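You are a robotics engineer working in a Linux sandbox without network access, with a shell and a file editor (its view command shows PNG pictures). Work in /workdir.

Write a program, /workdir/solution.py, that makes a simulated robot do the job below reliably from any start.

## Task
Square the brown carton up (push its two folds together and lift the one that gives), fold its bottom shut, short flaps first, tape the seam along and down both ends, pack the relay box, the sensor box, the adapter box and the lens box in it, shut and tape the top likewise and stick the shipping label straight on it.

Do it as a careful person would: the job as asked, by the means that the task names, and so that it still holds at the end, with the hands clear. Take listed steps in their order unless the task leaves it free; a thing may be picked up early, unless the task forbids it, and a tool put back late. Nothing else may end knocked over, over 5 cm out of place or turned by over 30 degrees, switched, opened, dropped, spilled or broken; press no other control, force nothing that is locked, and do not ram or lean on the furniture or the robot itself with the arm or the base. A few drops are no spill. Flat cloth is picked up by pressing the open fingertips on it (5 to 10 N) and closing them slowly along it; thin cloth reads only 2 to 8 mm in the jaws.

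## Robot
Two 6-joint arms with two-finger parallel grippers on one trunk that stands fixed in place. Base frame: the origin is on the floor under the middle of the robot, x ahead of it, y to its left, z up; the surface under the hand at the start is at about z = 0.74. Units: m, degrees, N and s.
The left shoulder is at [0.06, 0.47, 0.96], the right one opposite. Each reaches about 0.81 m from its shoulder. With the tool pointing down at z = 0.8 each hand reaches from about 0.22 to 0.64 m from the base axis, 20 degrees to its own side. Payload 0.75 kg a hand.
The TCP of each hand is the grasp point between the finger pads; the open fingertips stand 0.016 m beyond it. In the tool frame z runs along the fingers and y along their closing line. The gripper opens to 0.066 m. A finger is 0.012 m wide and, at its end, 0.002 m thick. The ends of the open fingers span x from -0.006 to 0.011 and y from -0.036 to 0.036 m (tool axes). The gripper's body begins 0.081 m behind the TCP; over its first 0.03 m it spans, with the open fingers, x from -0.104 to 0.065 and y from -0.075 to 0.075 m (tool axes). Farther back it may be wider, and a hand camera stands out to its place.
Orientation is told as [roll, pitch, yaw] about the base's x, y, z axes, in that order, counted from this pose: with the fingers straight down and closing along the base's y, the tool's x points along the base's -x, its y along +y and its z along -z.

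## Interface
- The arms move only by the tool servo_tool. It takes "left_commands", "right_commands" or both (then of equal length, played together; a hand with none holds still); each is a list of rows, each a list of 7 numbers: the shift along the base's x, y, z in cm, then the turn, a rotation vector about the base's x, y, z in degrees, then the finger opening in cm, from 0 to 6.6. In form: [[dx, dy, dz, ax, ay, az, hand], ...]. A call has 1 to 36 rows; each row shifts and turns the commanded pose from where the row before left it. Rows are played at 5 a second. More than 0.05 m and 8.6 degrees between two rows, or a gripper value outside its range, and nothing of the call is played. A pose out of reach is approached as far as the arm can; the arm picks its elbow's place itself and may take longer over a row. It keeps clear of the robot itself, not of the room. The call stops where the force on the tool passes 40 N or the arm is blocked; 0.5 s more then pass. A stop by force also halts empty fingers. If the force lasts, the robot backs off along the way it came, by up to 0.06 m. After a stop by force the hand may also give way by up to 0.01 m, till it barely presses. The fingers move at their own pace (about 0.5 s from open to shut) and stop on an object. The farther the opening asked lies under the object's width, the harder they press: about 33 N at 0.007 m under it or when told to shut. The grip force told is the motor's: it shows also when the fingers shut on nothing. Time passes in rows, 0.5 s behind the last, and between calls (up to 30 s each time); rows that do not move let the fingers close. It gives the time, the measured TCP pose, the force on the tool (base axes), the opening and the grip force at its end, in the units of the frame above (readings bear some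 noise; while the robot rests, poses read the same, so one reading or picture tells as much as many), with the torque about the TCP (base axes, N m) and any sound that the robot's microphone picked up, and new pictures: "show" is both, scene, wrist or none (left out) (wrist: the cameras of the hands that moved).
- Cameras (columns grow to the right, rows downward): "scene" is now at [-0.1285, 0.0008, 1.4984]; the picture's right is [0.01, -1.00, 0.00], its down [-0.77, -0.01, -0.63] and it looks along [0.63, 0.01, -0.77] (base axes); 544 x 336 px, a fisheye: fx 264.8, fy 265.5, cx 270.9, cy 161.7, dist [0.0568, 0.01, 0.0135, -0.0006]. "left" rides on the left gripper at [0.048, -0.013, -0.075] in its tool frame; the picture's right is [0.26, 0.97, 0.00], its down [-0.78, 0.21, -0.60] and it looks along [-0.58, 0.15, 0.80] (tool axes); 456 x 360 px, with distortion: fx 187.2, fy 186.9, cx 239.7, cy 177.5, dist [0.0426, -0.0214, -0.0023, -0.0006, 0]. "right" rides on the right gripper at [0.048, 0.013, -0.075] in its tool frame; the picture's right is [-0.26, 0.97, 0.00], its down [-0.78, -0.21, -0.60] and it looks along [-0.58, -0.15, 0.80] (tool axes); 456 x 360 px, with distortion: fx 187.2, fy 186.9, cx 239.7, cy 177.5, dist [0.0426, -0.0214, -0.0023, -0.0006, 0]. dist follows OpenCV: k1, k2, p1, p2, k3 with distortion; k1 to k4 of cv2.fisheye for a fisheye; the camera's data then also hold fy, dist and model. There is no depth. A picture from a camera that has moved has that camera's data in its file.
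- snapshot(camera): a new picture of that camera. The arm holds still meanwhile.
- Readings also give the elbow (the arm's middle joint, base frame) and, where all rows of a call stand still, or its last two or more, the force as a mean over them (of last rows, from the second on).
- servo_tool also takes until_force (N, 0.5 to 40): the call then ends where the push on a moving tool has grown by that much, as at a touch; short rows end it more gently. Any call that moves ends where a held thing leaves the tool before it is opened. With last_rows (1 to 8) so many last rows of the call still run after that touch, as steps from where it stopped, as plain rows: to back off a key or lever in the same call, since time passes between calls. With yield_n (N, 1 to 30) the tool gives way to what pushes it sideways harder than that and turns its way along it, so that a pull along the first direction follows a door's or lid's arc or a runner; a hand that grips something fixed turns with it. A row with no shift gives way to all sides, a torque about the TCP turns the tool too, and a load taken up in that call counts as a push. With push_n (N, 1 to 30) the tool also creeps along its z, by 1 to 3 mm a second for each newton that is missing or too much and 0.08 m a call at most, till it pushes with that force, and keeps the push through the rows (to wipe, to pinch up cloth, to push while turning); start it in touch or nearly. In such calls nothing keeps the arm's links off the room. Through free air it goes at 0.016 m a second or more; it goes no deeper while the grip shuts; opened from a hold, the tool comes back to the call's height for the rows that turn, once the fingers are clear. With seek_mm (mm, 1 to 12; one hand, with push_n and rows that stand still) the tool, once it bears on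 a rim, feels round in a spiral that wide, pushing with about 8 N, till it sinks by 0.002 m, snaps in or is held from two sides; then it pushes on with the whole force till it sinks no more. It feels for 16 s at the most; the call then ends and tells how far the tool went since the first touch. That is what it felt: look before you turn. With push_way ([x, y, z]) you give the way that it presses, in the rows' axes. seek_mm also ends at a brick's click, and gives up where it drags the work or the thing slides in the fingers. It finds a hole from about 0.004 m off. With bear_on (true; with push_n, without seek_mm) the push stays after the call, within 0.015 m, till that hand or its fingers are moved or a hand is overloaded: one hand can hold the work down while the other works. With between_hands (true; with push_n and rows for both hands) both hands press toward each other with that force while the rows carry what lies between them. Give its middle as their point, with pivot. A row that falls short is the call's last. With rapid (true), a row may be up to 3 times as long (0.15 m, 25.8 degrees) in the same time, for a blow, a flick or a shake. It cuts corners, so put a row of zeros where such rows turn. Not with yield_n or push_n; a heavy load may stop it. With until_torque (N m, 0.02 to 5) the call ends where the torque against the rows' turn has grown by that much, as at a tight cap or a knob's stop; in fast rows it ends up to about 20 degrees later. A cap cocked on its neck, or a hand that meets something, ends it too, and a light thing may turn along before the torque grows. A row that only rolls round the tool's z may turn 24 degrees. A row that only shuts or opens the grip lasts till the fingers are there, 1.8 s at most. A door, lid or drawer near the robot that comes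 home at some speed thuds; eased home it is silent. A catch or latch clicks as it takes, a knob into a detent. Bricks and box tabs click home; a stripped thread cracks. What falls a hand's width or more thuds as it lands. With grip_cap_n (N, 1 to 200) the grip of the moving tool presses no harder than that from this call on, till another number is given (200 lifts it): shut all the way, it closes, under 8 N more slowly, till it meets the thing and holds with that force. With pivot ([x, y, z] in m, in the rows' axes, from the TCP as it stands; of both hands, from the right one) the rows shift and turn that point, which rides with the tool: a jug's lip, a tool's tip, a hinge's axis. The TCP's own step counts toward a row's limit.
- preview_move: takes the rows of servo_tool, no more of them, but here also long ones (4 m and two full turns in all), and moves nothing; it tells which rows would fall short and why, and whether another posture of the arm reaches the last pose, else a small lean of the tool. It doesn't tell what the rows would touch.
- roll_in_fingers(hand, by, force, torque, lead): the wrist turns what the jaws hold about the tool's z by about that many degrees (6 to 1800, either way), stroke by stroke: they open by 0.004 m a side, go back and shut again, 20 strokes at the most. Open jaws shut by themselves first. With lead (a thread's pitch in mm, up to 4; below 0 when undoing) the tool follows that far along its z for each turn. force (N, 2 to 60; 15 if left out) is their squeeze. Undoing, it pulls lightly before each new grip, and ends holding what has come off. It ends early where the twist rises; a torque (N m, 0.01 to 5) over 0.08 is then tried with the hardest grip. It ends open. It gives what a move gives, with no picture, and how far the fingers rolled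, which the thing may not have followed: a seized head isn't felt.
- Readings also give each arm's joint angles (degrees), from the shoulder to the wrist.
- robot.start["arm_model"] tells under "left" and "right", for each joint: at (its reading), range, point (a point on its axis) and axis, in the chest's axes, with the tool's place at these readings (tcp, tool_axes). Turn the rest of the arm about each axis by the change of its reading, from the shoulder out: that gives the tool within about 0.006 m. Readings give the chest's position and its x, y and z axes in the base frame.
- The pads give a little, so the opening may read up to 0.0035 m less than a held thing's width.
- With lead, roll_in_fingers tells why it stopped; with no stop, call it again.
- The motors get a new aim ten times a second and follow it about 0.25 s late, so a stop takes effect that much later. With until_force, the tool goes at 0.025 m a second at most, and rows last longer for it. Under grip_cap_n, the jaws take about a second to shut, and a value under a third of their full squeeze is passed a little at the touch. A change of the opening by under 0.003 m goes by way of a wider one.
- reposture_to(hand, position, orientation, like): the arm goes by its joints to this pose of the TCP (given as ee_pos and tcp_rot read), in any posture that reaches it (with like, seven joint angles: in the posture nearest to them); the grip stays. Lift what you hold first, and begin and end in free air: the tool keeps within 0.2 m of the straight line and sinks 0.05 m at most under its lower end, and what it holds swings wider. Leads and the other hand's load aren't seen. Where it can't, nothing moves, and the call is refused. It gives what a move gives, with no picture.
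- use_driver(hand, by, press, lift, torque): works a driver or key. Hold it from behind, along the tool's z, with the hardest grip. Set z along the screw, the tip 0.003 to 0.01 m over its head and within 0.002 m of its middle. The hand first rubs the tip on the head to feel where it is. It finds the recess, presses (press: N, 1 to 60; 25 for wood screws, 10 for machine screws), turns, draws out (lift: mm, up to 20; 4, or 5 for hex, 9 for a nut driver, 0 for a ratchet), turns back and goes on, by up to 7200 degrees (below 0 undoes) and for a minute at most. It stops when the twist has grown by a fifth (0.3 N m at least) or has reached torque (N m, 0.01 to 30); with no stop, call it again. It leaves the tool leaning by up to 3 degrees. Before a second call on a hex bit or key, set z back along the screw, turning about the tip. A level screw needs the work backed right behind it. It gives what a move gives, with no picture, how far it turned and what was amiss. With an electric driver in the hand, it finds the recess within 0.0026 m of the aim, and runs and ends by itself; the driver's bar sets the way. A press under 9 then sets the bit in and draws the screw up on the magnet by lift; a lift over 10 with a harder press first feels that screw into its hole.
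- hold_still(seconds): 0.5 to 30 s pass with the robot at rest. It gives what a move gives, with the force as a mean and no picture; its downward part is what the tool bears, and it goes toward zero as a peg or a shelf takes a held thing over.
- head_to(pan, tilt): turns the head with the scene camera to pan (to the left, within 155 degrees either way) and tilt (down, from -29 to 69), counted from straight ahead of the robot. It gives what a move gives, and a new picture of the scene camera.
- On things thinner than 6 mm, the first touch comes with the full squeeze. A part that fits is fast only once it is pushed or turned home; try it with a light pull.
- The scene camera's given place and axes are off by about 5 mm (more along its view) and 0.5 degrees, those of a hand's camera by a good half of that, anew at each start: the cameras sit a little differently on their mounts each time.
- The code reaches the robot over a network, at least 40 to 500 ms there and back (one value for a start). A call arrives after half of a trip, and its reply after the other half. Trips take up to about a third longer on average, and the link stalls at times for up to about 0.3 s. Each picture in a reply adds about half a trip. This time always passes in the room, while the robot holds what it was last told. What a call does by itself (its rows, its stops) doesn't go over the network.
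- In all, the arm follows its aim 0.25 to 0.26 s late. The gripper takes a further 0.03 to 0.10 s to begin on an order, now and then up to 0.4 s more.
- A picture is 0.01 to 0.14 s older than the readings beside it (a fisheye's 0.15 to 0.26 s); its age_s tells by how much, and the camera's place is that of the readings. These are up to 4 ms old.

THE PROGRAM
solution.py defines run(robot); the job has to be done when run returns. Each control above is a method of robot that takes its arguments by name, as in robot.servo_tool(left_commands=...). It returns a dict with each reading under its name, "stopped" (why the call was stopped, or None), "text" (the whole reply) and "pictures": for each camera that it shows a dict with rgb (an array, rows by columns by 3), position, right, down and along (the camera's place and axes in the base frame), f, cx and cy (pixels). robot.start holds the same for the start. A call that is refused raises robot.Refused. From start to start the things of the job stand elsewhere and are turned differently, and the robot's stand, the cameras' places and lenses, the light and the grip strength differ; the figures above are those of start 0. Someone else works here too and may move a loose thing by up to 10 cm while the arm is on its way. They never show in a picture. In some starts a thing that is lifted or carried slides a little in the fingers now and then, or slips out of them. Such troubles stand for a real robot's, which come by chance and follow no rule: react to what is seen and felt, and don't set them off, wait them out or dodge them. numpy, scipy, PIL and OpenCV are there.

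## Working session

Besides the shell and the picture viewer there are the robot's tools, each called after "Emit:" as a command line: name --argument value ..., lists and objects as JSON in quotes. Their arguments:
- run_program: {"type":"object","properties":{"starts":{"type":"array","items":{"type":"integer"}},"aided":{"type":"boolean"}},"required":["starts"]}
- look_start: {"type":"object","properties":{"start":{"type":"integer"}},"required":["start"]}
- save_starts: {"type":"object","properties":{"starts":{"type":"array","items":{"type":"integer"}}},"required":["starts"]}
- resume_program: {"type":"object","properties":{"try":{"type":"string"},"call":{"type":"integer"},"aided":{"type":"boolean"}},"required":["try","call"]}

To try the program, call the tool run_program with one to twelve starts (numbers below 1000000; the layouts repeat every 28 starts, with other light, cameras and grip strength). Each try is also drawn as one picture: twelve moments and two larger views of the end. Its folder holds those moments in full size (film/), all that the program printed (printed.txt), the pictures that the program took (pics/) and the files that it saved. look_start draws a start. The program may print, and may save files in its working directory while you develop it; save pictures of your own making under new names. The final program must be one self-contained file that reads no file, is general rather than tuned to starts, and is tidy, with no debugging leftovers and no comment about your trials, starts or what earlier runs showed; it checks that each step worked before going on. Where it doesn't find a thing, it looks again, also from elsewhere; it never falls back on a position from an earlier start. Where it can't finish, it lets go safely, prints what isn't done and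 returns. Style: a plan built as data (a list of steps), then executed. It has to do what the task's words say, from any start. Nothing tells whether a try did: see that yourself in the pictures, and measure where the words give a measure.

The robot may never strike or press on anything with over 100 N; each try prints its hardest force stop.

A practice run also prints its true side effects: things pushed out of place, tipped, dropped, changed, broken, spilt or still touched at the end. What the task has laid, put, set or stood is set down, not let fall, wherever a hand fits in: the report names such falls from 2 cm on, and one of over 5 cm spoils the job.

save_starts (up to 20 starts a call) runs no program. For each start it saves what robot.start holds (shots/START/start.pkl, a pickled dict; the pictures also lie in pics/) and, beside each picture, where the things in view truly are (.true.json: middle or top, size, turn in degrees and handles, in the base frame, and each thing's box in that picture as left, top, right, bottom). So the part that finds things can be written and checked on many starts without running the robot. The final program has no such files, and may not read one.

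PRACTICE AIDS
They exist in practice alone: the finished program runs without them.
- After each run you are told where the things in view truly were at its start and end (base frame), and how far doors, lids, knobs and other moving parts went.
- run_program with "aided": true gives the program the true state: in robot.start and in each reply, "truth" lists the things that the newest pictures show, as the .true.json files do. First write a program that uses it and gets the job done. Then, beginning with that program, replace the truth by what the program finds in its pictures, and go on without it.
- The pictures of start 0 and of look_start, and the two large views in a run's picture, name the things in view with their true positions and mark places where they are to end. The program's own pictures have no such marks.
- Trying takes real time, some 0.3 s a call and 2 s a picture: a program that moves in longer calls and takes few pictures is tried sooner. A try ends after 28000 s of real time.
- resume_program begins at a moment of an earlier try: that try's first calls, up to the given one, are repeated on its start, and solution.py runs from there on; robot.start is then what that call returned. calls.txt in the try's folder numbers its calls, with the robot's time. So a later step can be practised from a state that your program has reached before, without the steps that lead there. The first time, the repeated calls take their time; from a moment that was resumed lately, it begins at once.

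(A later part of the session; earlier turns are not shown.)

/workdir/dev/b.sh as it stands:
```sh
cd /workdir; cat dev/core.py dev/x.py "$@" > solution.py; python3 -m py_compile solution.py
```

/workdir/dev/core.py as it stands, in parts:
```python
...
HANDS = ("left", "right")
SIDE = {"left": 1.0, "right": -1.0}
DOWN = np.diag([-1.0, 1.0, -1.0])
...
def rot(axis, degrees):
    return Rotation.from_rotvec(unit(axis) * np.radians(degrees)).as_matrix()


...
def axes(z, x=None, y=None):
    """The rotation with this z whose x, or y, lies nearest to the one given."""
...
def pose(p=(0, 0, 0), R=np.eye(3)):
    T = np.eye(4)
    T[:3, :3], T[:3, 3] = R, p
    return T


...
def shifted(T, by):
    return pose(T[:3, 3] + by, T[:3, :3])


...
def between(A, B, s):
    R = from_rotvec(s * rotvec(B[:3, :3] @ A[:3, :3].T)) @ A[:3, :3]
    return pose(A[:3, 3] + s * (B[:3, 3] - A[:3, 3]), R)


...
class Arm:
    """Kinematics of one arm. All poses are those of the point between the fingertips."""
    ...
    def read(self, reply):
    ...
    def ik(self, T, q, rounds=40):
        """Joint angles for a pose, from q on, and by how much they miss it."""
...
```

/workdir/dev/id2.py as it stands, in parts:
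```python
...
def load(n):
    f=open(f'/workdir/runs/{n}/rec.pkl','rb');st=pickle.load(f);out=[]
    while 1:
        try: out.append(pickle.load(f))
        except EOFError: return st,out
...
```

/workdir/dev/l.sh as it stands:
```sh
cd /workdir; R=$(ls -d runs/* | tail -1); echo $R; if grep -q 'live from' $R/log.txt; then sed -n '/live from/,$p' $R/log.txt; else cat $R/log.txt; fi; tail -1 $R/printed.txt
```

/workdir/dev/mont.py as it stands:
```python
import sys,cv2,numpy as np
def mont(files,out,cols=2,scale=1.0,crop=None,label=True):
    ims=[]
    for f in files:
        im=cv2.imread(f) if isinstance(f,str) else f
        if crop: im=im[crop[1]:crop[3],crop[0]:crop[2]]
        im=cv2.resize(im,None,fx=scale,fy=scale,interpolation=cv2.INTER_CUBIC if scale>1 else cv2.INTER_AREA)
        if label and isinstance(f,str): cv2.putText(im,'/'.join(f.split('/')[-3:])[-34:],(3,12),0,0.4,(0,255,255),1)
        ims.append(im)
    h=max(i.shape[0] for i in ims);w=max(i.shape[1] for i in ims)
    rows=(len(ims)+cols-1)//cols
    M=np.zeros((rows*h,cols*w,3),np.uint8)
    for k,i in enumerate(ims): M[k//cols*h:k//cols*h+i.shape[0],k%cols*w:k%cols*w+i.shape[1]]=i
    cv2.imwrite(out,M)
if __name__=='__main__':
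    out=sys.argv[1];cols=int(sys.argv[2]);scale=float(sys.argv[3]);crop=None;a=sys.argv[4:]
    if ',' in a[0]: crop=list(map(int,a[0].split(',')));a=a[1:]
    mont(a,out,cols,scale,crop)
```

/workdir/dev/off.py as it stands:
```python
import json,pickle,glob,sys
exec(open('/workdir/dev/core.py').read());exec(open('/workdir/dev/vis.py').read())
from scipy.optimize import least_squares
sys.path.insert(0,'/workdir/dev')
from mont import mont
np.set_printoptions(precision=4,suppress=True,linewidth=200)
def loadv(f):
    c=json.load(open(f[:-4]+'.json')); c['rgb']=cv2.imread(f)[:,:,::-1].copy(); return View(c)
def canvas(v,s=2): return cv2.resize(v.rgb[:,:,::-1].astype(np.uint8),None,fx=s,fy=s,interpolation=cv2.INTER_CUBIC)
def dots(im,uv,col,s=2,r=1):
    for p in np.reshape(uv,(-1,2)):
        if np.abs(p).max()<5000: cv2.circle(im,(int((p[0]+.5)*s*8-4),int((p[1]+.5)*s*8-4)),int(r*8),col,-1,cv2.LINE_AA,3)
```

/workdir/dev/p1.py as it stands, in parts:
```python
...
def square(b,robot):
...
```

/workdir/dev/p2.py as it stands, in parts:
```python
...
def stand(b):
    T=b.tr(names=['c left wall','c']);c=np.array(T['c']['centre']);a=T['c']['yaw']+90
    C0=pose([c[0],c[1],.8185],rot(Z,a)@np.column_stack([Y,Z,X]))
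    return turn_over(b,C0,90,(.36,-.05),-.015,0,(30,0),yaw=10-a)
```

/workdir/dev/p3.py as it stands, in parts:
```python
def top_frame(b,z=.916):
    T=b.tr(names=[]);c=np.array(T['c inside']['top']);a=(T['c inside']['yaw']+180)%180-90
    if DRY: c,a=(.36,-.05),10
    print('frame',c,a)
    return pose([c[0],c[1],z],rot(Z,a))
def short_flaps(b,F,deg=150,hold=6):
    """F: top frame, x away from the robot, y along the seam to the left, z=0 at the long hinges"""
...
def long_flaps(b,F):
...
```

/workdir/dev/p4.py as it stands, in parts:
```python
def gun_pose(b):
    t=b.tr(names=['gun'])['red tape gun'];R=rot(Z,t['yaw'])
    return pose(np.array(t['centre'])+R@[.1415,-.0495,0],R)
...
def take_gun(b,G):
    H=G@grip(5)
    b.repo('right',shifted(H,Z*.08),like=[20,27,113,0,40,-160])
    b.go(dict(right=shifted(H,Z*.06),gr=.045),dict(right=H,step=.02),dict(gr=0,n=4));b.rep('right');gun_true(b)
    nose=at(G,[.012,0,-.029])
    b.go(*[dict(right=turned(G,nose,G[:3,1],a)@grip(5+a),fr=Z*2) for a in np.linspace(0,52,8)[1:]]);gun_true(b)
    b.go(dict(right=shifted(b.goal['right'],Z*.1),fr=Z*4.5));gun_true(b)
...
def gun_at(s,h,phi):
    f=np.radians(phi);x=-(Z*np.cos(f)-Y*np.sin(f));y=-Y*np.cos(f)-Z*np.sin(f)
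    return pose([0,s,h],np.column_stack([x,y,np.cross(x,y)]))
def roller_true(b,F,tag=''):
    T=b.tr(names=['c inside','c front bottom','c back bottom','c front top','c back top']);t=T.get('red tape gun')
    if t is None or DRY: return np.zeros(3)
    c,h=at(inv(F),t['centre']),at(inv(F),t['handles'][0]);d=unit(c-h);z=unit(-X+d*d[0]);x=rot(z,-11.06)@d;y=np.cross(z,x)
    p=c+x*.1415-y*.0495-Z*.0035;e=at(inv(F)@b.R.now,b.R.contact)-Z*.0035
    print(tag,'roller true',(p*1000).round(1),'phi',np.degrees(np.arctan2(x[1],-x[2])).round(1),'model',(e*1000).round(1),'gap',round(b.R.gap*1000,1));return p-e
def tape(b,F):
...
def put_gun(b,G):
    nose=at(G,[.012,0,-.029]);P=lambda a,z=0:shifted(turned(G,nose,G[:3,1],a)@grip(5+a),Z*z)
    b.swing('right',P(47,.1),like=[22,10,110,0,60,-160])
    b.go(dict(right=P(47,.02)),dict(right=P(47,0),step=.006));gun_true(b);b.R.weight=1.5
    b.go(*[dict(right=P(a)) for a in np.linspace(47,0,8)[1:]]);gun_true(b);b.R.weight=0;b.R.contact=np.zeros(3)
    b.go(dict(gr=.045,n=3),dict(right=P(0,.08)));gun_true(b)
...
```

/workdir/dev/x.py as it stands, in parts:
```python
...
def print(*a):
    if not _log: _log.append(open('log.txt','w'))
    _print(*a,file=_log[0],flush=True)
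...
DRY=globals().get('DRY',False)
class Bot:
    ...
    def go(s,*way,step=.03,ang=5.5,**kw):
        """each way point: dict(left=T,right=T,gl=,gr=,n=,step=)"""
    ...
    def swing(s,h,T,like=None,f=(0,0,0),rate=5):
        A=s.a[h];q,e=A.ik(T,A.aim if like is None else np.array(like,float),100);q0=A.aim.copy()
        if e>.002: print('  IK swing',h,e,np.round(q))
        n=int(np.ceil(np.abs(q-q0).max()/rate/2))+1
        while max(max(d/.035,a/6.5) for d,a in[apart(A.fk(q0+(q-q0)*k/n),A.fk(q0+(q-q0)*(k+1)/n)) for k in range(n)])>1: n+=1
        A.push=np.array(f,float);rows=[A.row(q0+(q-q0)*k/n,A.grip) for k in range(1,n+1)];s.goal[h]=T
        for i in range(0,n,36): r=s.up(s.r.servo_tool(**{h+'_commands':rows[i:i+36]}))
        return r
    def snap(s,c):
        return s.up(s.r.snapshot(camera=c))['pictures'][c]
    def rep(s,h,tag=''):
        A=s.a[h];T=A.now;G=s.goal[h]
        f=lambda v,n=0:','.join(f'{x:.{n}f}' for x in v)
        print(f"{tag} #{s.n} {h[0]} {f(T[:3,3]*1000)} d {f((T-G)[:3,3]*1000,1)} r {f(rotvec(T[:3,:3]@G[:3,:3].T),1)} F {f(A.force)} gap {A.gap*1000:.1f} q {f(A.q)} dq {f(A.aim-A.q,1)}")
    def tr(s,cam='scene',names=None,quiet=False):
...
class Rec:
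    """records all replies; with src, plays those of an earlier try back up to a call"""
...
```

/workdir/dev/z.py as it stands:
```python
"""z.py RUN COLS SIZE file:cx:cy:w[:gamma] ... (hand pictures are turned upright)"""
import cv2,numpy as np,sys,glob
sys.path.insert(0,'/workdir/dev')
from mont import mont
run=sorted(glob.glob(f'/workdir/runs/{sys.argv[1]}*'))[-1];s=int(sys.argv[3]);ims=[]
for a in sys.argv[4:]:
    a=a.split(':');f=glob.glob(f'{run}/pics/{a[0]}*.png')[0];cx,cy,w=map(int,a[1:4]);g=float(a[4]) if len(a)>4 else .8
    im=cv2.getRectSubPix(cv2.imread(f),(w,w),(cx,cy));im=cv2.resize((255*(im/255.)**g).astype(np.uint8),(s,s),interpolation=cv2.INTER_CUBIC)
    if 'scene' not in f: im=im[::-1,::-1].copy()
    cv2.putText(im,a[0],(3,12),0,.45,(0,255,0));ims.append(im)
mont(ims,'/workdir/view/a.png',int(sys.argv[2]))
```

View /workdir/view/a.png

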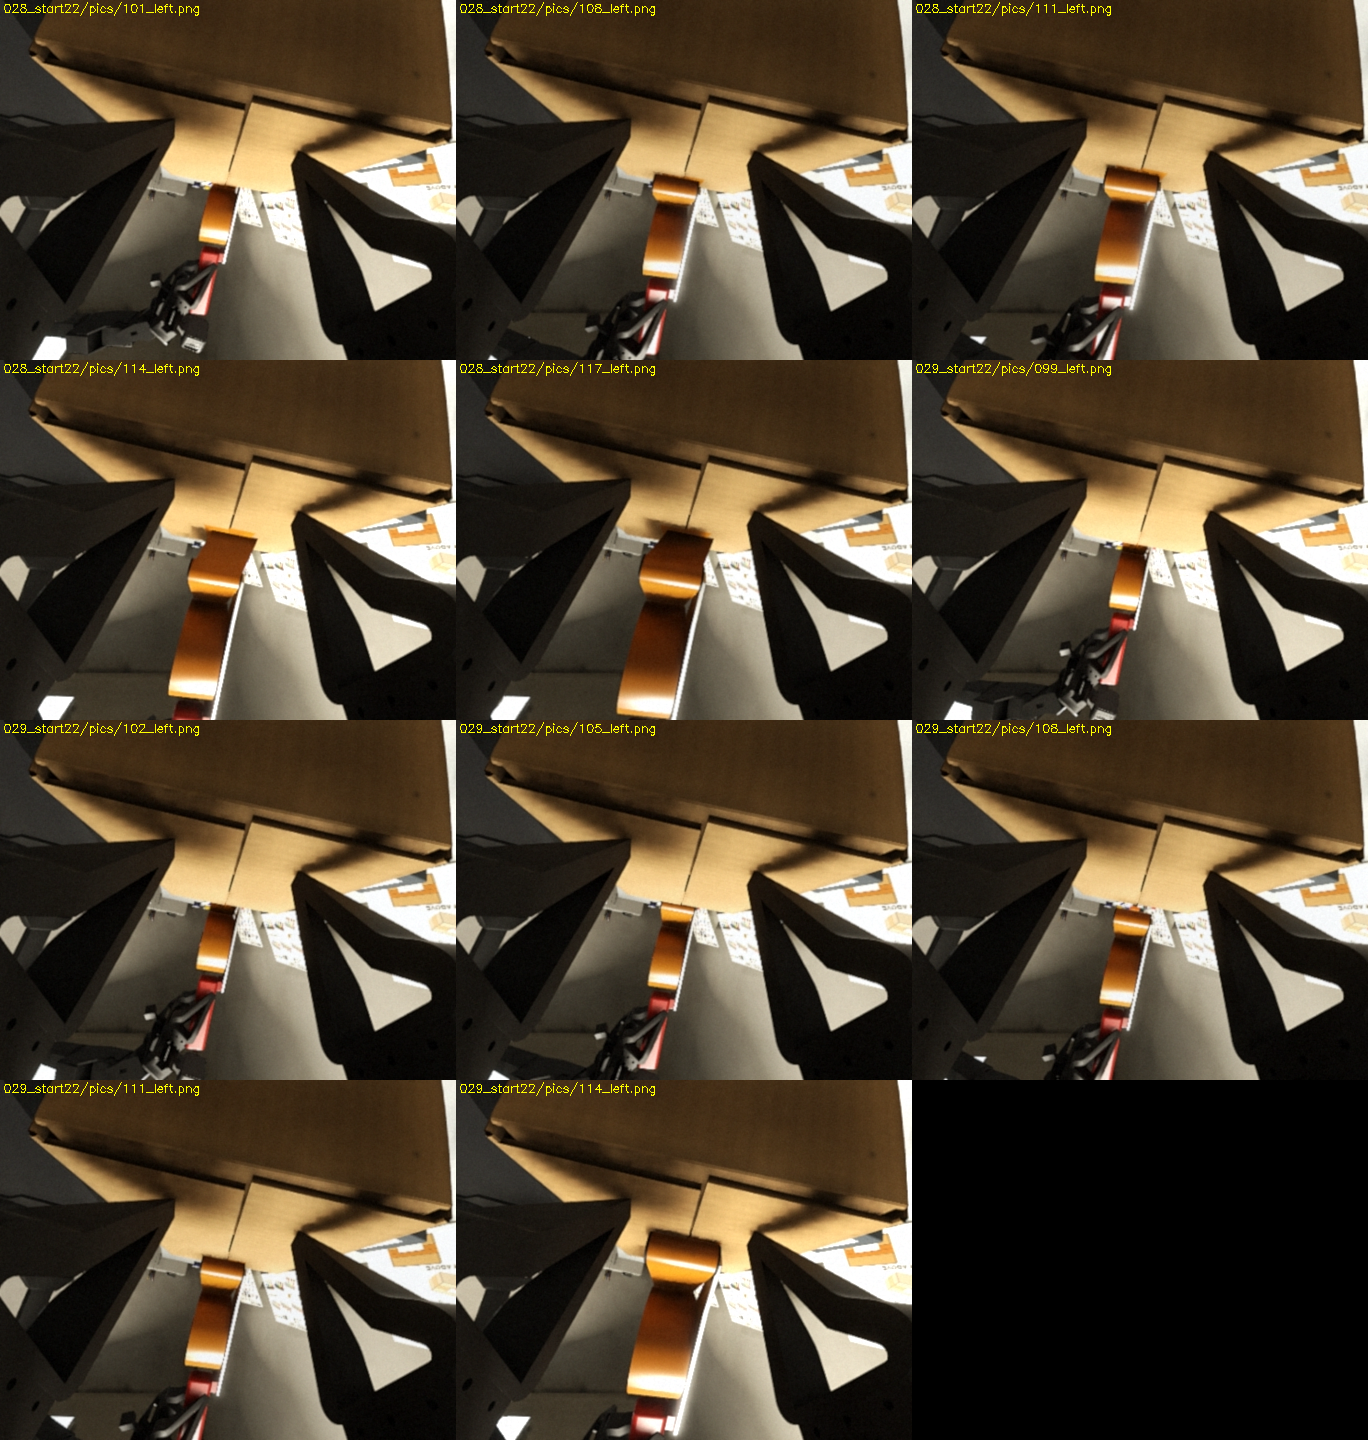

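```bash
cd /workdir
cat > dev/p5.py <<'E'
def wall_test(b,K):
    F=top_frame(b)
    def W(s,h,phi,fy=0,fz=0,**k): return dict(right=F@gun_at(s,h+.0035,phi)@K,fr=-Z*fz+F[:3,1]*fy,**k)
    def L(s,f=0,**k): return dict(left=F@pose([0,s,-.05],axes([.1,-.85,-.5],y=X)),fl=-F[:3,1]*f,**k)
    b.go(L(.16,gl=.066),L(.112,step=.01))
    b.go(W(-.16,-.04,15))
    for phi,f in((15,7),(35,5),(50,5),(65,6)):
        b.go(W(-.135,-.04,phi));roller_true(b,F,'off')
        r=b.go(dict(W(-.1205,-.04,phi,step=.005),**L(.1085)),dict(W(-.119,-.04,phi,f,n=4),**L(.107,f)));t=r['text'];roller_true(b,F,'press %d %d'%(phi,f));b.rep('right');b.rep('left')
        r=b.go(W(-.119,-.025,phi,f,step=.004));roller_true(b,F,'rolled');t+=r['text']
        if 'rip' in t: break
        b.go(W(-.135,-.025,phi))
    b.go(W(-.119,-.005,phi,f,step=.005));roller_true(b,F,'up')
    b.go(W(-.118,.005,phi,f*.7,2,n=3),W(-.11,.011,min(phi,35),1,3,n=3),W(-.1,.011,25,0,4,n=2));roller_true(b,F,'over')
    b.go(W(-.07,.011,25,0,4,step=.01));roller_true(b,F,'top')
    for phi in(35,42,48,55): b.go(W(-.07,.011+max(0,phi-42)*.002,phi,0,2));roller_true(b,F,'tilt')
    b.go(W(-.07,.08,40),dict(left=shifted(b.goal['left'],F[:3,1]*.08+Z*.05)),W(-.2,.06,20))
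def look_ends(b,F):
    R={h:axes([0,-.55*SIDE[h],-.83],y=X*SIDE[h]) for h in HANDS}
    def P(s,z,f=0,**k): return dict(**{h:F@pose([0,s*SIDE[h],z],R[h]) for h in HANDS},fl=-F[:3,1]*f,fr=F[:3,1]*f,**k)
    b.go(dict(right=shifted(b.goal['right'],Z*.12)))
    b.swing('right',P(.17,.03)['right'],like=[40,10,110,0,30,-50])
    b.go(P(.17,.0,gl=.066,gr=.066));b.snap('left');b.snap('right')
E
cat > dev/m.py <<'E'
def run(robot):
    robot=Rec(robot,'031_start22',105)
    b=Bot(robot)
    square(b,robot)
    C=stand(b)
    F=top_frame(b)
    short_flaps(b,F)
    long_flaps(b,F)
    G=gun_pose(b)
    take_gun(b,G)
    F=top_frame(b)
    K=tape(b,F)
    wall_test(b,K)
    put_gun(b,G)
    look_ends(b,top_frame(b))
E
sh dev/b.sh dev/p[12345].py dev/m.py; python3 dev/dry.py 2>&1 | grep -i "IK\|error\|trace\|differ" | head; grep -i "IK\|differ" log.txt | head; cat dev/dry.py; sed -n 100,112p runs/031_start22/calls.txt | cut -c1-120
```

```text
"""dry run of solution.py: replays what Rec holds, then a perfect robot"""
import os,sys,pickle,numpy as np
os.makedirs('/tmp/dry',exist_ok=True);os.chdir('/tmp/dry')
G={'DRY':True};exec(open('/workdir/solution.py').read(),G);globals().update({k:v for k,v in G.items() if k not in('print',)})
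class Fake:
    Refused=Exception
    def __init__(s): s.start=pickle.load(open('/workdir/shots/22/start.pkl','rb'));s.bot=None;s.t=0
    def __getattr__(s,name):
        def call(**kw):
            b=G['BOT'][0];r=dict(stopped=None,text='',pictures={c:None for c in('scene','left','right')})
            for h,A in b.a.items():
                q=A.aim-A.offset-A.FLEX_PER_LEVER*A.levers(A.aim);T=A.fk(q)@pose(-TIP)
                r[h+'_ee_pos']=T[:3,3];r[h+'_tcp_rot']=Rotation.from_matrix(T[:3,:3]@DOWN).as_euler('xyz',degrees=True);r[h+'_joint angles']=np.insert(q,2,0);r[h+'_finger_gap']=A.grip
            return r
        return call
G['run'](Fake())
t=open('log.txt').read();print(''.join(l+'\n' for l in t[t.find('live from'):].split('\n') if 'T#' not in l) if 'live from' in t else t)
100 148.3 s snapshot
101 149.3 s servo_tool
102 149.4 s snapshot
103 149.5 s snapshot
104 153.5 s servo_tool
105 153.5 s snapshot
106 159.9 s servo_tool
107 161.8 s servo_tool
108 161.9 s snapshot
109 163.9 s servo_tool
110 164.0 s snapshot
111 166.0 s servo_tool
112 166.0 s snapshotgrep: log.txt: No such file or directory
```

Emit:
resume_program --try "031_start22" --call 105 --aided true

```text
start 22: the program ran to its end; ended at 195 s after 37 calls; force stops 0; side effects: none; picture: runs/032_start22/film.png
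truly, at the start (base frame, m): brown carton middle [0.41, 0.03, 0.742], turned -90.0 degrees; relay box middle [0.47, 0.22, 0.755], turned 3.0 degrees; brown carton inside top [0.365, 0.03, 0.818], turned -90.0 degrees; sensor box middle [0.335, 0.22, 0.756], turned -2.0 degrees; adapter box middle [0.605, 0.08, 0.757], turned -86.0 degrees; lens box middle [0.595, 0.21, 0.762], turned -5.0 degrees; shipping label middle [0.635, -0.115, 0.815], turned -90.0 degrees; brown carton back bottom flap middle [0.321, -0.12, 0.751], turned to 0.0 degrees (shut 90.0, open 0.0); brown carton back wall middle [0.41, -0.12, 0.751], turned to 178.0 degrees (shut 90.0, open 0.0); brown carton front bottom flap middle [0.321, 0.03, 0.742], turned to 0.0 degrees (shut 90.0, open 0.0); brown carton left bottom flap middle [0.325, 0.06, 0.748], turned to 0.0 degrees (shut 90.0, open 0.0); brown carton back top flap middle [0.499, -0.12, 0.751], turned to 0.0 degrees (shut 90.0, open 0.0); brown carton left wall middle [0.41, 0.06, 0.748], turned to 2.0 degrees (shut 90.0, open 0.0); brown carton front top flap middle [0.499, 0.03, 0.742], turned to 0.0 degrees (shut 90.0, open 0.0); brown carton left top flap middle [0.495, 0.06, 0.748], turned to 0.0 degrees (shut 90.0, open 0.0); red tape gun middle [0.459, -0.313, 0.769], turned 5.0 degrees
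truly, at the end (base frame, m): brown carton middle [0.28, -0.049, 0.897], turned -80.0 degrees; relay box middle [0.47, 0.22, 0.755], turned 3.0 degrees; brown carton inside top [0.352, -0.017, 0.939], turned -80.0 degrees; sensor box middle [0.335, 0.22, 0.756], turned -2.0 degrees; adapter box middle [0.605, 0.08, 0.757], turned -86.0 degrees; lens box middle [0.595, 0.21, 0.762], turned -5.0 degrees; shipping label middle [0.635, -0.115, 0.815], turned -90.0 degrees; brown carton right wall middle [0.373, -0.128, 0.941], turned to 92.4 degrees (shut 90.0, open 0.0); brown carton right top flap middle [0.381, -0.162, 0.864], turned to 0.0 degrees (shut 90.0, open 0.0); brown carton left bottom flap middle [0.341, 0.049, 0.912], turned to 89.8 degrees (shut 90.0, open 0.0); brown carton right bottom flap middle [0.361, -0.075, 0.968], turned to 89.8 degrees (shut 90.0, open 0.0); brown carton left wall middle [0.338, 0.064, 0.853], turned to 92.4 degrees (shut 90.0, open 0.0); brown carton back bottom flap middle [0.388, -0.001, 0.943], turned to 90.1 degrees (shut 90.0, open 0.0); brown carton front bottom flap middle [0.313, -0.022, 0.944], turned to 90.1 degrees (shut 90.0, open 0.0); brown carton front top flap middle [0.29, -0.085, 0.816], turned to 1.2 degrees (shut 90.0, open 0.0); brown carton back wall middle [0.43, -0.015, 0.897], turned to 87.6 degrees (shut 90.0, open 0.0)
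truly, parts that move: brown carton back bottom flap turns from 90 (shut) to 0 (open) degrees: 0 at the start, 0 to 90.3 on the way, 90.1 at the end; brown carton back wall turns from 90 (shut) to 0 (open) degrees: 178 at the start, 87.6 to 178 on the way, 87.6 at the end; brown carton front bottom flap turns from 90 (shut) to 0 (open) degrees: 0 at the start, 0 to 90.3 on the way, 90.1 at the end; brown carton left bottom flap turns from 90 (shut) to 0 (open) degrees: 0 at the start, 0 to 90 on the way, 89.8 at the end; brown carton back top flap turns from 90 (shut) to 0 (open) degrees: 0 at the start, 0 to 0 on the way, 0 at the end; brown carton left wall turns from 90 (shut) to 0 (open) degrees: 2 at the start, 2 to 92.4 on the way, 92.4 at the end; brown carton front top flap turns from 90 (shut) to 0 (open) degrees: 0 at the start, 0 to 2.4 on the way, 1.2 at the end; brown carton left top flap turns from 90 (shut) to 0 (open) degrees: 0 at the start, 0 to 0 on the way, -0 at the end
```

```bash
cd /workdir; sh dev/l.sh | grep -v "T#" | cut -c1-190; R=$(ls -d runs/* | tail -1); python3 dev/mont.py view/a.png 2 1.3 $(ls $R/pics/*.png | tail -4)
```

```text
runs/032_start22
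------- live from here
frame [ 0.372 -0.034  0.911] 15.0
  IK left call 107 way 0 0.0 [  39.   -8.  142.   79.   20. -104.]
off roller true [  -2.  -136.4  -40.6] phi 16.2 model [  -1.6 -136.4  -39.9] gap 21.8
press 15 7 roller true [   2.6 -128.5  -45.3] phi 11.5 model [  -0.9 -114.7  -37.5] gap 22.7
 #112 r 437,-225,1049 d -1.5,4.6,2.7 r 0.0,-0.4,1.1 F -7,-9,-6 gap 22.7 q 32,-9,109,2,39,20 dq -0.5,0.0,0.4,-0.5,-0.0,1.0
 #112 l 345,66,868 d 0.6,-2.9,1.9 r -0.0,-0.3,-0.2 F -7,11,4 gap 65.9 q 47,18,128,141,30,-159 dq -0.2,-0.0,0.5,0.2,0.3,-0.1
rolled roller true [  -1.1 -129.3  -34.6] phi 10.5 model [  -2.6 -111.3  -24.6] gap 23.0
up roller true [   0.5 -128.7  -13.8] phi 10.3 model [  -2.2 -109.6   -3.8] gap 23.0
over roller true [  -0.9 -131.3  -17.5] phi 16.9 model [  -2.4 -113.6   -5.2] gap 23.0
  ! 119 ['heard: rip']
top roller true [   2.1 -131.2  -25.4] phi 10.6 model [  2.7 -96.6  -6.1] gap 25.9
tilt roller true [  -3.1 -131.4  -39.6] phi 18.0 model [  0.8 -91.1  -8.8] gap 28.2
tilt roller true [  -0.9 -130.6  -43.3] phi 24.2 model [  2.4 -92.4  -7.1] gap 28.5
tilt roller true [  -3.5 -130.   -41.4] phi 28.9 model [  2.1 -92.6   1.4] gap 29.8
tilt roller true [ -13.  -129.5  -42.3] phi 32.8 model [  0.8 -88.8  13.9] gap 32.6
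  ! 129 ['heard: snap']
 gun c [ 54.3 -28.3  21.1] h [ -7.7  -2.7 -47.2] tilt 42 yaw 9.0 [0.542, -0.299, 0.879] gap 22.1
 gun c [ 67.3 -21.2 -15.2] h [-25.9  -5.6 -29.6] tilt 6 yaw 2.0 [0.478, -0.31, 0.775] gap 21.8
 gun c [ 55.6 -15.2  69.9] h [-38.    0.8  61.8] tilt 0 yaw 3.0 [0.476, -0.315, 0.769] gap 44.8
frame [ 0.352 -0.017  0.939] 10.0
```

View /workdir/view/a.png

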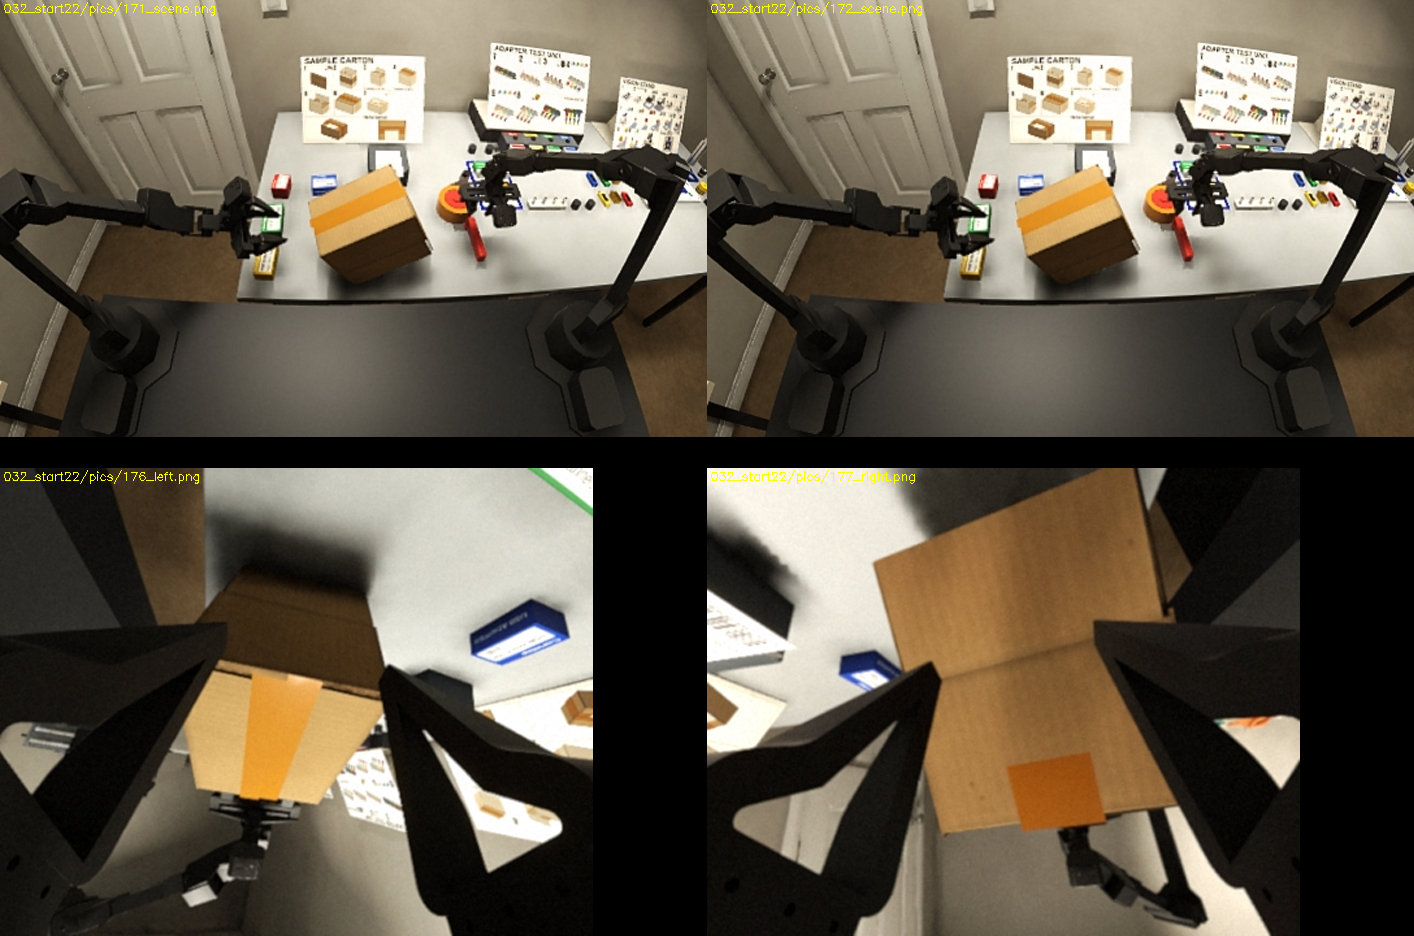

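```bash
cd /workdir; sh dev/l.sh | cut -c1-150 | grep "T#\|heard"; R=runs/032_start22; ls $R/pics/*.png | xargs -n1 basename | tr '\n' ' '; python3 dev/z.py 032 4 330 $(ls $R/pics/*scene.png | xargs -n1 basename | sed 's/.png/:280:150:170/' | head -16)
```

```text
   T#105 c:[0.298, -0.053, 0.866] y-75 t90 bbF:90 bw:88 fbF:90 ftF:2 lbF:90 ltF:-0 lw:92 rbF:90
   T#106 
   T#110 bbF:90 fbF:90 ftF:1 c inside:[0.374, -0.039, 0.911] y-75 tNone
   T#112 bbF:90 fbF:90 ftF:1 c inside:[0.375, -0.045, 0.912] y-74 tNone
   T#114 bbF:90 fbF:90 ftF:1 c inside:[0.375, -0.045, 0.913] y-74 tNone
   T#116 bbF:90 fbF:90 ftF:1 c inside:[0.375, -0.042, 0.921] y-73 tNone
   T#118 bbF:90 fbF:90 ftF:1 c inside:[0.376, -0.046, 0.912] y-74 tNone
  ! 119 ['heard: rip']
   T#120 bbF:90 fbF:90 ftF:1 c inside:[0.376, -0.046, 0.913] y-73 tNone
   T#122 bbF:90 fbF:90 ftF:1 c inside:[0.372, -0.048, 0.912] y-75 tNone
   T#124 bbF:90 fbF:90 ftF:1 c inside:[0.373, -0.048, 0.912] y-75 tNone
   T#126 bbF:90 fbF:90 ftF:1 c inside:[0.371, -0.048, 0.913] y-76 tNone
   T#128 bbF:90 fbF:90 ftF:1 c inside:[0.366, -0.051, 0.913] y-79 tNone
  ! 129 ['heard: snap']
   T#132 bbF:90 fbF:90 c inside:[0.352, -0.017, 0.939] y-80 tNone lw:92
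   T#134 bbF:90 fbF:90 c inside:[0.352, -0.017, 0.939] y-80 tNone lw:92
   T#136 bbF:90 fbF:90 c inside:[0.352, -0.017, 0.939] y-80 tNone lw:92
   T#137 
139_scene.png 140_scene.png 144_scene.png 146_scene.png 148_scene.png 150_scene.png 152_scene.png 154_scene.png 156_scene.png 158_scene.png 160_scene.png 162_scene.png 167_scene.png 169_scene.png 171_scene.png 172_scene.png 176_left.png 177_right.png 
```

View /workdir/view/a.png

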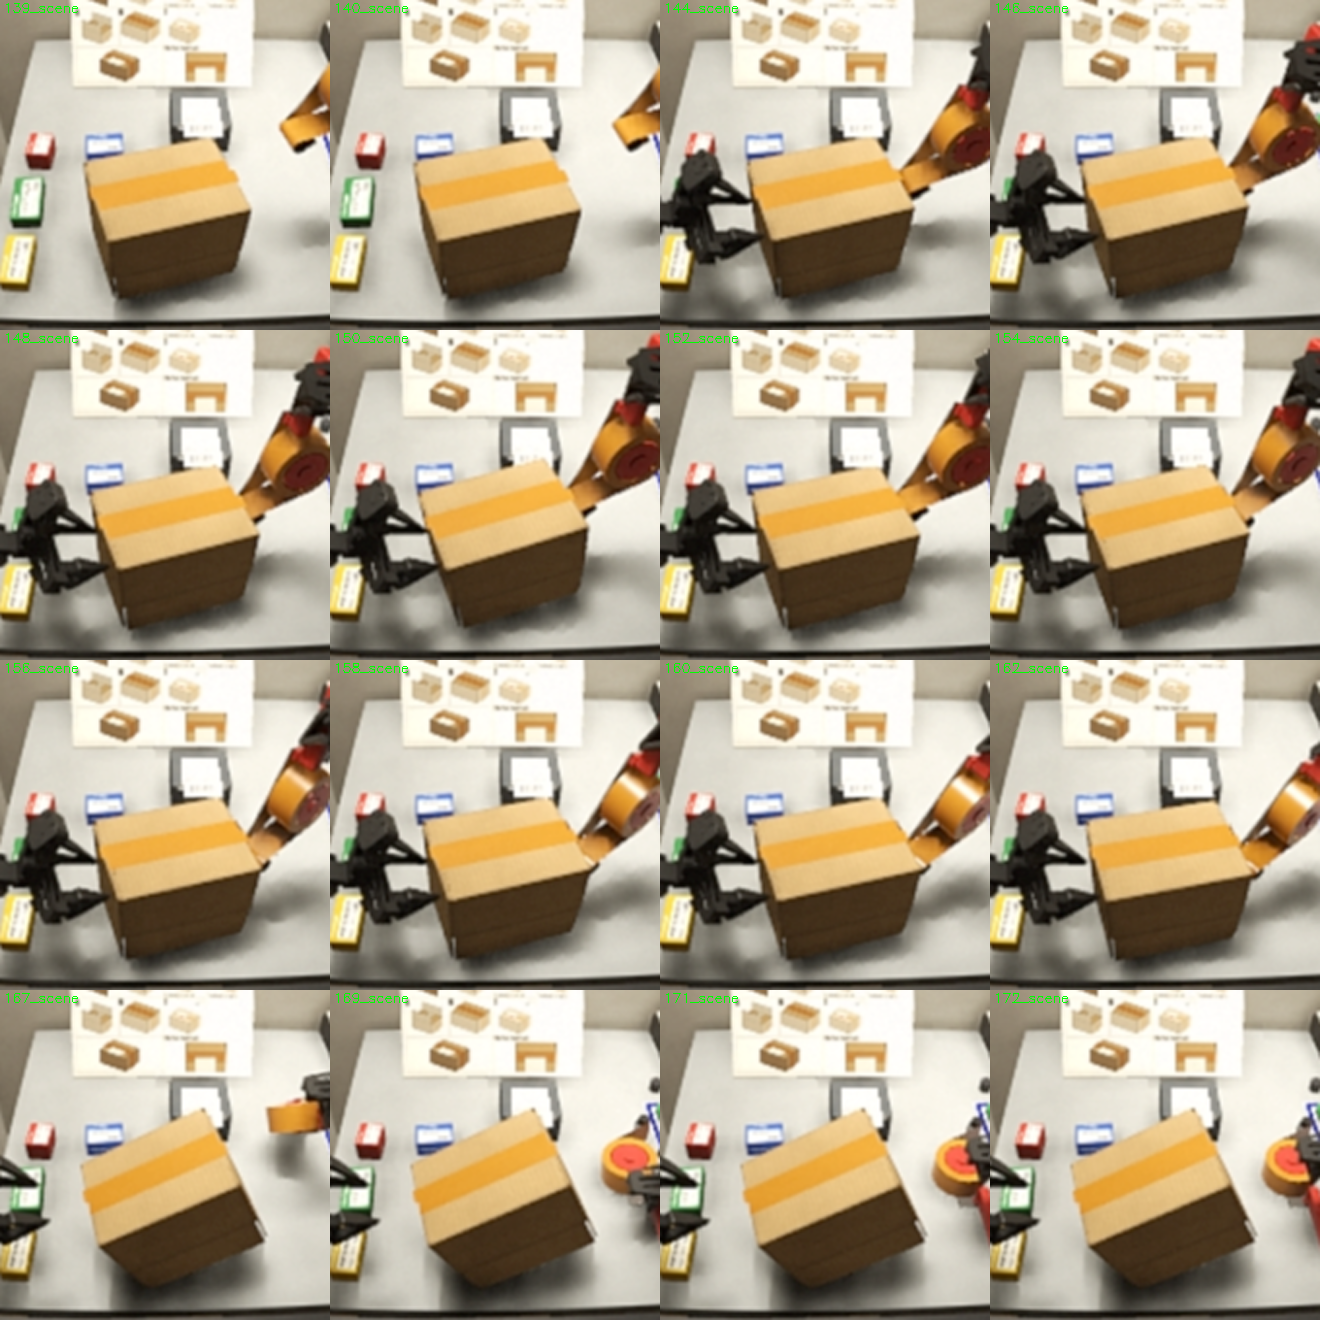

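```bash
cd /workdir
cat > dev/k4.py <<'E'
exec(open('/workdir/dev/off.py').read())
st=pickle.load(open('shots/22/start.pkl','rb'));A=Arm('right',st)
K=pose([-.19,.031,-.016],rot(Y,-52)@rot(Z,180)@DOWN)
def gun_at(s,h,phi):
    f=np.radians(phi);x=-(Z*np.cos(f)-Y*np.sin(f));y=-Y*np.cos(f)-Z*np.sin(f)
    return pose([0,s,h],np.column_stack([x,y,np.cross(x,y)]))
P=[(-.12,-.04,50),(-.12,.012,30),(0,.012,15),(.06,.012,-10),(.11,.012,-30),(.12,-.04,-50)]
for z in(.92,.852):
  for c,yaw in(((.37,-.04),15),((.37,-.08),30),((.39,-.13),15),((.39,-.13),30),((.39,-.08),45),((.42,-.05),45),((.42,-.05),55)):
    q=np.array([20,-10,110,20,50,10.]);o=[];F=pose([*c,z],rot(Z,yaw))
    for i in range(len(P)):
        for k in(.25,.5,.75,1):
            p=np.array(P[max(i-1,0)])*(1-k)+k*np.array(P[i]);q,e=A.ik(F@gun_at(*p)@K,q,100)
        o.append(' '.join(f'{v:.0f}' for v in q)+('!%.0f'%(e*1000) if e>.001 else ''))
    print(z,c,yaw,' | '.join(o))
E
python3 dev/k4.py
```

```text
0.92 (0.37, -0.04) 15 -0 0 125 77 50 -49 | 16 -12 108 32 45 -3 | 51 1 86 -14 54 45 | 70 50 4 -37 106 35!14 | 79 58 4 -46 113 34!129 | 83 69 4 -53 119 31!196
0.92 (0.37, -0.08) 30 -4 19 98 66 67 -46 | 7 4 91 43 62 -25 | 40 -1 89 7 52 12 | 68 19 58 -30 78 35 | 82 45 23 -46 100 28!36 | 88 58 23 -57 105 27!78
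0.92 (0.39, -0.13) 15 -16 6 118 70 63 -52 | -1 -10 107 42 56 -21 | 37 -8 97 -3 51 28 | 64 19 58 -34 83 43 | 75 56 3 -50 112 26!55 | 80 68 3 -59 116 24!108
0.92 (0.39, -0.13) 30 -10 23 91 63 74 -46 | -0 7 87 45 68 -31 | 31 -3 92 14 54 2 | 63 10 71 -28 72 32 | 79 42 26 -47 100 25 | 86 64 8 -62 107 17!33
0.92 (0.39, -0.08) 45 1 43 57 60 83 -35 | 9 27 58 44 78 -28 | 33 9 77 22 60 -11 | 64 12 68 -21 67 18 | 83 32 43 -44 87 23 | 92 55 24 -60 96 19
0.92 (0.42, -0.05) 45 4 53 38 60 85 -26 | 12 37 40 42 82 -21 | 34 18 64 20 64 -9 | 62 22 53 -19 71 14 | 80 53 3 -43 98 8!7 | 89 67 3 -60 98 9!26
0.92 (0.42, -0.05) 55 8 69 8 59 97 -17!48 | 14 56 8 44 96 -17!35 | 34 69 3 32 125 20!283 | 57 69 3 -13 125 -24!306 | 81 69 3 -49 124 -28!260 | 92 69 3 -64 109 -23!127
0.852 (0.37, -0.04) 15 -0 10 129 89 48 -67 | 16 -8 119 42 35 -16 | 51 2 98 -17 42 49 | 70 36 42 -36 85 50 | 79 61 8 -46 106 38!97 | 83 69 8 -53 109 35!161
0.852 (0.37, -0.08) 30 -4 26 102 71 63 -57 | 7 6 101 49 53 -36 | 40 -0 101 9 40 10 | 68 17 74 -32 66 42 | 82 58 7 -48 103 25!8 | 88 69 7 -59 105 25!62
0.852 (0.39, -0.13) 15 -16 14 122 77 59 -66 | -1 -7 117 49 47 -33 | 37 -7 109 -4 38 30 | 64 17 74 -36 72 52 | 75 50 25 -47 101 38!24 | 80 59 25 -54 106 38!87
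0.852 (0.39, -0.13) 30 -10 30 95 67 69 -56 | -0 9 97 49 59 -41 | 31 -2 103 17 41 -3 | 63 9 85 -31 60 39 | 79 35 51 -46 87 38 | 86 69 3 -61 106 20!18
0.852 (0.39, -0.08) 45 1 47 62 61 79 -43 | 9 27 70 47 69 -37 | 33 9 89 26 49 -18 | 64 11 82 -24 54 24 | 83 29 60 -45 76 33 | 92 53 41 -60 89 32
0.852 (0.42, -0.05) 45 4 56 46 61 80 -35 | 12 35 56 45 71 -31 | 34 17 77 24 51 -15 | 62 20 70 -22 57 20 | 80 39 43 -43 79 26 | 89 63 22 -59 91 22!40
0.852 (0.42, -0.05) 55 8 62 23 58 90 -29!94 | 14 53 24 44 86 -27!7 | 33 23 69 29 59 -26 | 60 15 76 -14 52 7 | 81 26 67 -43 66 26 | 92 44 59 -61 76 34
```

```bash
cd /workdir; cat > dev/p5.py <<'E'
def heard(r,w): return any(l.startswith('heard') and w in l for l in r['text'].split('\n'))
def push_to(b,F,c,yaw):
    G=pose([*c,F[2,3]],rot(Z,yaw));L=lambda T,s:T@pose([0,s,-.06],axes([0,-.75,-.66],y=X))
    b.go(dict(left=L(F,.16),gl=.066),dict(left=L(F,.114),step=.01),*[dict(left=L(between(F,G,k),.1135),step=.012) for k in(.25,.5,.75,1)],dict(left=L(G,.125)))
    if DRY: return G
    return top_frame(b,F[2,3])
def wall_test(b,K):
    F=top_frame(b)
    b.go(dict(right=shifted(b.goal['right'],Z*.03-Y*.12)))
    F=push_to(b,F,(.38,-.18),24)
    def W(s,h,phi,fy=0,fz=0,**k): return dict(right=F@gun_at(s,h+.0035,phi)@K,fr=-Z*fz+F[:3,1]*fy,**k)
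    def L(s,f=0,**k): return dict(left=F@pose([0,s,-.04],axes([0,-.75,-.66],y=X)),fl=-F[:3,1]*f,**k)
    b.go(L(.114,step=.01))
    phi=42
    b.go(W(-.16,.02,20),W(-.14,-.035,phi));roller_true(b,F,'off')
    b.go(W(-.1205,-.035,phi,step=.005))
    for f in(2,3.5,5,6.5,8,10):
        r=b.go(dict(W(-.1205,-.035,phi,f,n=3),**L(.1135,f*.6)));roller_true(b,F,'press %d %d'%(phi,f));b.rep('right');b.rep('left')
        if heard(r,'rip'): break
    r=b.go(dict(W(-.1205,-.035,phi,2.5,n=2),**L(.1135,1.5)),W(-.1205,-.005,phi,2.5,step=.005));roller_true(b,F,'up')
    b.go(W(-.119,.008,35,0,0,n=3),W(-.108,.015,25,0,0,n=3),W(-.095,.012,20,0,0,n=2),W(-.09,.011,20,0,3,n=2),W(-.03,.011,15,0,3));roller_true(b,F,'top')
    b.go(dict(left=shifted(b.goal['left'],F[:3,1]*.06+Z*.03)),dict(left=pose([.42,.22,.9],axes([-.1,-.85,-.5],y=X))))
    b.go(W(.04,.011,-5,0,3),W(.10,.011,-30,0,3,step=.015),W(.106,.012,-38,0,0,n=2));roller_true(b,F,'end');b.snap('left')
    b.go(W(.117,.0085,-42,n=3),W(.1205,0,-46,n=3));roller_true(b,F,'corner');b.rep('right');b.snap('left')
    b.go(W(.1195,-.02,-48,step=.005));roller_true(b,F,'down');b.rep('right');b.snap('left')
    b.go(W(.117,-.04,-48,step=.005));roller_true(b,F,'down');b.rep('right');b.snap('left')
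    b.go(W(.125,-.05,-25,step=.005));roller_true(b,F,'cut');b.rep('right');b.snap('left')
    b.go(W(.15,-.03,-10),W(.15,.04,0),W(-.1,.08,20));b.snap('left');b.tr()
E
cat > dev/m.py <<'E'
def run(robot):
    robot=Rec(robot,'031_start22',105)
    b=Bot(robot)
    square(b,robot)
    C=stand(b)
    F=top_frame(b)
    short_flaps(b,F)
    long_flaps(b,F)
    G=gun_pose(b)
    take_gun(b,G)
    F=top_frame(b)
    K=tape(b,F)
    wall_test(b,K)
E
sh dev/b.sh dev/p[12345].py dev/m.py; python3 dev/dry.py 2>&1 | cut -c1-150 | tail -30
```

```text
live from here
frame (0.36, -0.05) 10
 #114 r 505,-421,1005 d -0.0,-0.0,-0.0 r -0.0,0.0,0.0 F -2,1,-12 gap 0.0 q -16,10,102,58,70,-48 dq 0.0,0.0,-0.0,0.0,0.0,0.0
 #114 l 334,-76,876 d 0.0,0.0,-0.0 r -0.0,0.0,-0.0 F 5,-6,-3 gap 66.0 q 62,30,94,20,8,-22 dq 0.0,0.0,-0.0,-0.0,0.0,0.0
 #116 r 505,-421,1005 d -0.0,-0.0,-0.0 r -0.0,0.0,0.0 F -2,1,-12 gap 0.0 q -16,10,102,58,70,-48 dq 0.0,0.0,-0.0,0.0,0.0,0.0
 #116 l 334,-76,876 d 0.0,0.0,-0.0 r -0.0,0.0,-0.0 F 5,-6,-3 gap 66.0 q 62,30,94,20,8,-22 dq 0.0,0.0,-0.0,-0.0,0.0,0.0
 #118 r 505,-421,1005 d -0.0,-0.0,-0.0 r -0.0,0.0,0.0 F -2,1,-12 gap 0.0 q -16,10,102,58,70,-48 dq 0.0,0.0,-0.0,0.0,0.0,0.0
 #118 l 334,-76,876 d 0.0,0.0,-0.0 r -0.0,0.0,-0.0 F 5,-6,-3 gap 66.0 q 62,30,94,20,8,-22 dq 0.0,0.0,-0.0,-0.0,0.0,0.0
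 #120 r 505,-421,1005 d -0.0,-0.0,-0.0 r -0.0,0.0,0.0 F -2,1,-12 gap 0.0 q -16,10,102,58,70,-48 dq 0.0,0.0,-0.0,0.0,0.0,0.0
 #120 l 334,-76,876 d 0.0,0.0,-0.0 r -0.0,0.0,-0.0 F 5,-6,-3 gap 66.0 q 62,30,94,20,8,-22 dq 0.0,0.0,-0.0,-0.0,0.0,0.0
 #122 r 505,-421,1005 d -0.0,-0.0,-0.0 r -0.0,0.0,0.0 F -2,1,-12 gap 0.0 q -16,10,102,58,70,-48 dq 0.0,0.0,-0.0,0.0,0.0,0.0
 #122 l 334,-76,876 d 0.0,0.0,-0.0 r -0.0,0.0,-0.0 F 5,-6,-3 gap 66.0 q 62,30,94,20,8,-22 dq 0.0,0.0,-0.0,-0.0,0.0,0.0
 #124 r 505,-421,1005 d -0.0,-0.0,-0.0 r -0.0,0.0,0.0 F -2,1,-12 gap 0.0 q -16,10,102,58,70,-48 dq 0.0,0.0,-0.0,0.0,0.0,0.0
 #124 l 334,-76,876 d 0.0,0.0,-0.0 r -0.0,0.0,-0.0 F 5,-6,-3 gap 66.0 q 62,30,94,20,8,-22 dq 0.0,0.0,-0.0,-0.0,0.0,0.0
  IK left call 129 way 1 0.0 [ 57.  16. 113.  75.  10. -83.]
  IK right call 133 way 0 0.0085 [ 82.  56.   7. -59. 112.  16.]
 #134 r 296,29,1066 d -3.3,-12.5,-7.5 r 0.5,0.6,0.1 F -2,1,-12 gap 0.0 q 83,58,9,-61,112,17 dq 0.0,0.0,-0.0,0.0,-0.0,0.0
  IK right call 136 way 0 0.0185 [ 83.  58.   9. -61. 112.  17.]
 #137 r 294,35,1044 d -2.6,-10.4,-5.6 r 0.4,0.5,-0.0 F -2,1,-12 gap 0.0 q 84,61,9,-62,112,18 dq 0.0,0.0,-0.0,0.0,-0.0,0.0
  IK right call 139 way 0 0.0136 [ 84.  61.   8. -62. 112.  18.]
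 #140 r 298,41,1029 d -0.5,-2.6,-1.1 r 0.2,-0.0,0.2 F -2,1,-12 gap 0.0 q 83,63,7,-62,111,18 dq 0.0,0.0,-0.0,0.0,-0.0,0.0
  IK right call 142 way 0 0.057 [ 83.  69.   3. -63. 114.  12.]
 #143 r 332,-31,988 d 9.1,-19.3,-66.3 r -50.9,11.1,5.1 F -2,1,-12 gap 0.0 q 76,69,3,-62,125,-14 dq 0.0,0.0,-0.0,0.0,-0.0,0.0
  IK right call 145 way 0 0.2224 [ 74.  69.   3. -59. 125. -18.]
```

```bash
cd /workdir; sed -i 's/axes(\[0,-.75,-.66\]/axes([0,-.5,-.86]/g; s/(.38,-.18),24/(.375,-.23),26/; s/Z\*.03-Y\*.12/Z*.05-Y*.17/' dev/p5.py; sh dev/b.sh dev/p[12345].py dev/m.py; python3 dev/dry.py 2>&1 | cut -c1-150 | tail -9
```

```text
 #122 l 325,-128,876 d -0.0,0.0,-0.0 r -0.0,0.0,0.0 F 5,-6,-3 gap 66.0 q 66,45,57,-2,47,3 dq 0.0,0.0,-0.0,-0.0,0.0,0.0
 #124 r 508,-466,1005 d -0.0,-0.0,-0.0 r -0.0,0.0,0.0 F -2,1,-12 gap 0.0 q -22,14,96,56,77,-51 dq 0.0,0.0,-0.0,0.0,0.0,0.0
 #124 l 325,-128,876 d -0.0,0.0,-0.0 r -0.0,0.0,0.0 F 5,-6,-3 gap 66.0 q 66,45,57,-2,47,3 dq 0.0,0.0,-0.0,-0.0,0.0,0.0
 #134 r 286,-11,1074 d 0.0,-0.0,0.0 r -0.0,-0.0,0.0 F -2,1,-12 gap 0.0 q 84,34,53,-57,101,34 dq 0.0,0.0,-0.0,0.0,0.0,0.0
 #137 r 284,-7,1050 d 0.0,-0.0,0.0 r -0.0,-0.0,0.0 F -2,1,-12 gap 0.0 q 84,35,56,-57,100,36 dq 0.0,0.0,-0.0,0.0,0.0,0.0
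 #140 r 285,-10,1030 d -0.0,-0.0,0.0 r -0.0,0.0,-0.0 F -2,1,-12 gap 0.0 q 84,35,60,-57,97,40 dq 0.0,0.0,-0.0,0.0,0.0,0.0
 #143 r 312,-64,1055 d 0.0,-0.0,0.0 r -0.0,-0.0,0.0 F -2,1,-12 gap 0.0 q 76,13,82,-44,78,48 dq 0.0,0.0,-0.0,0.0,0.0,0.0
```

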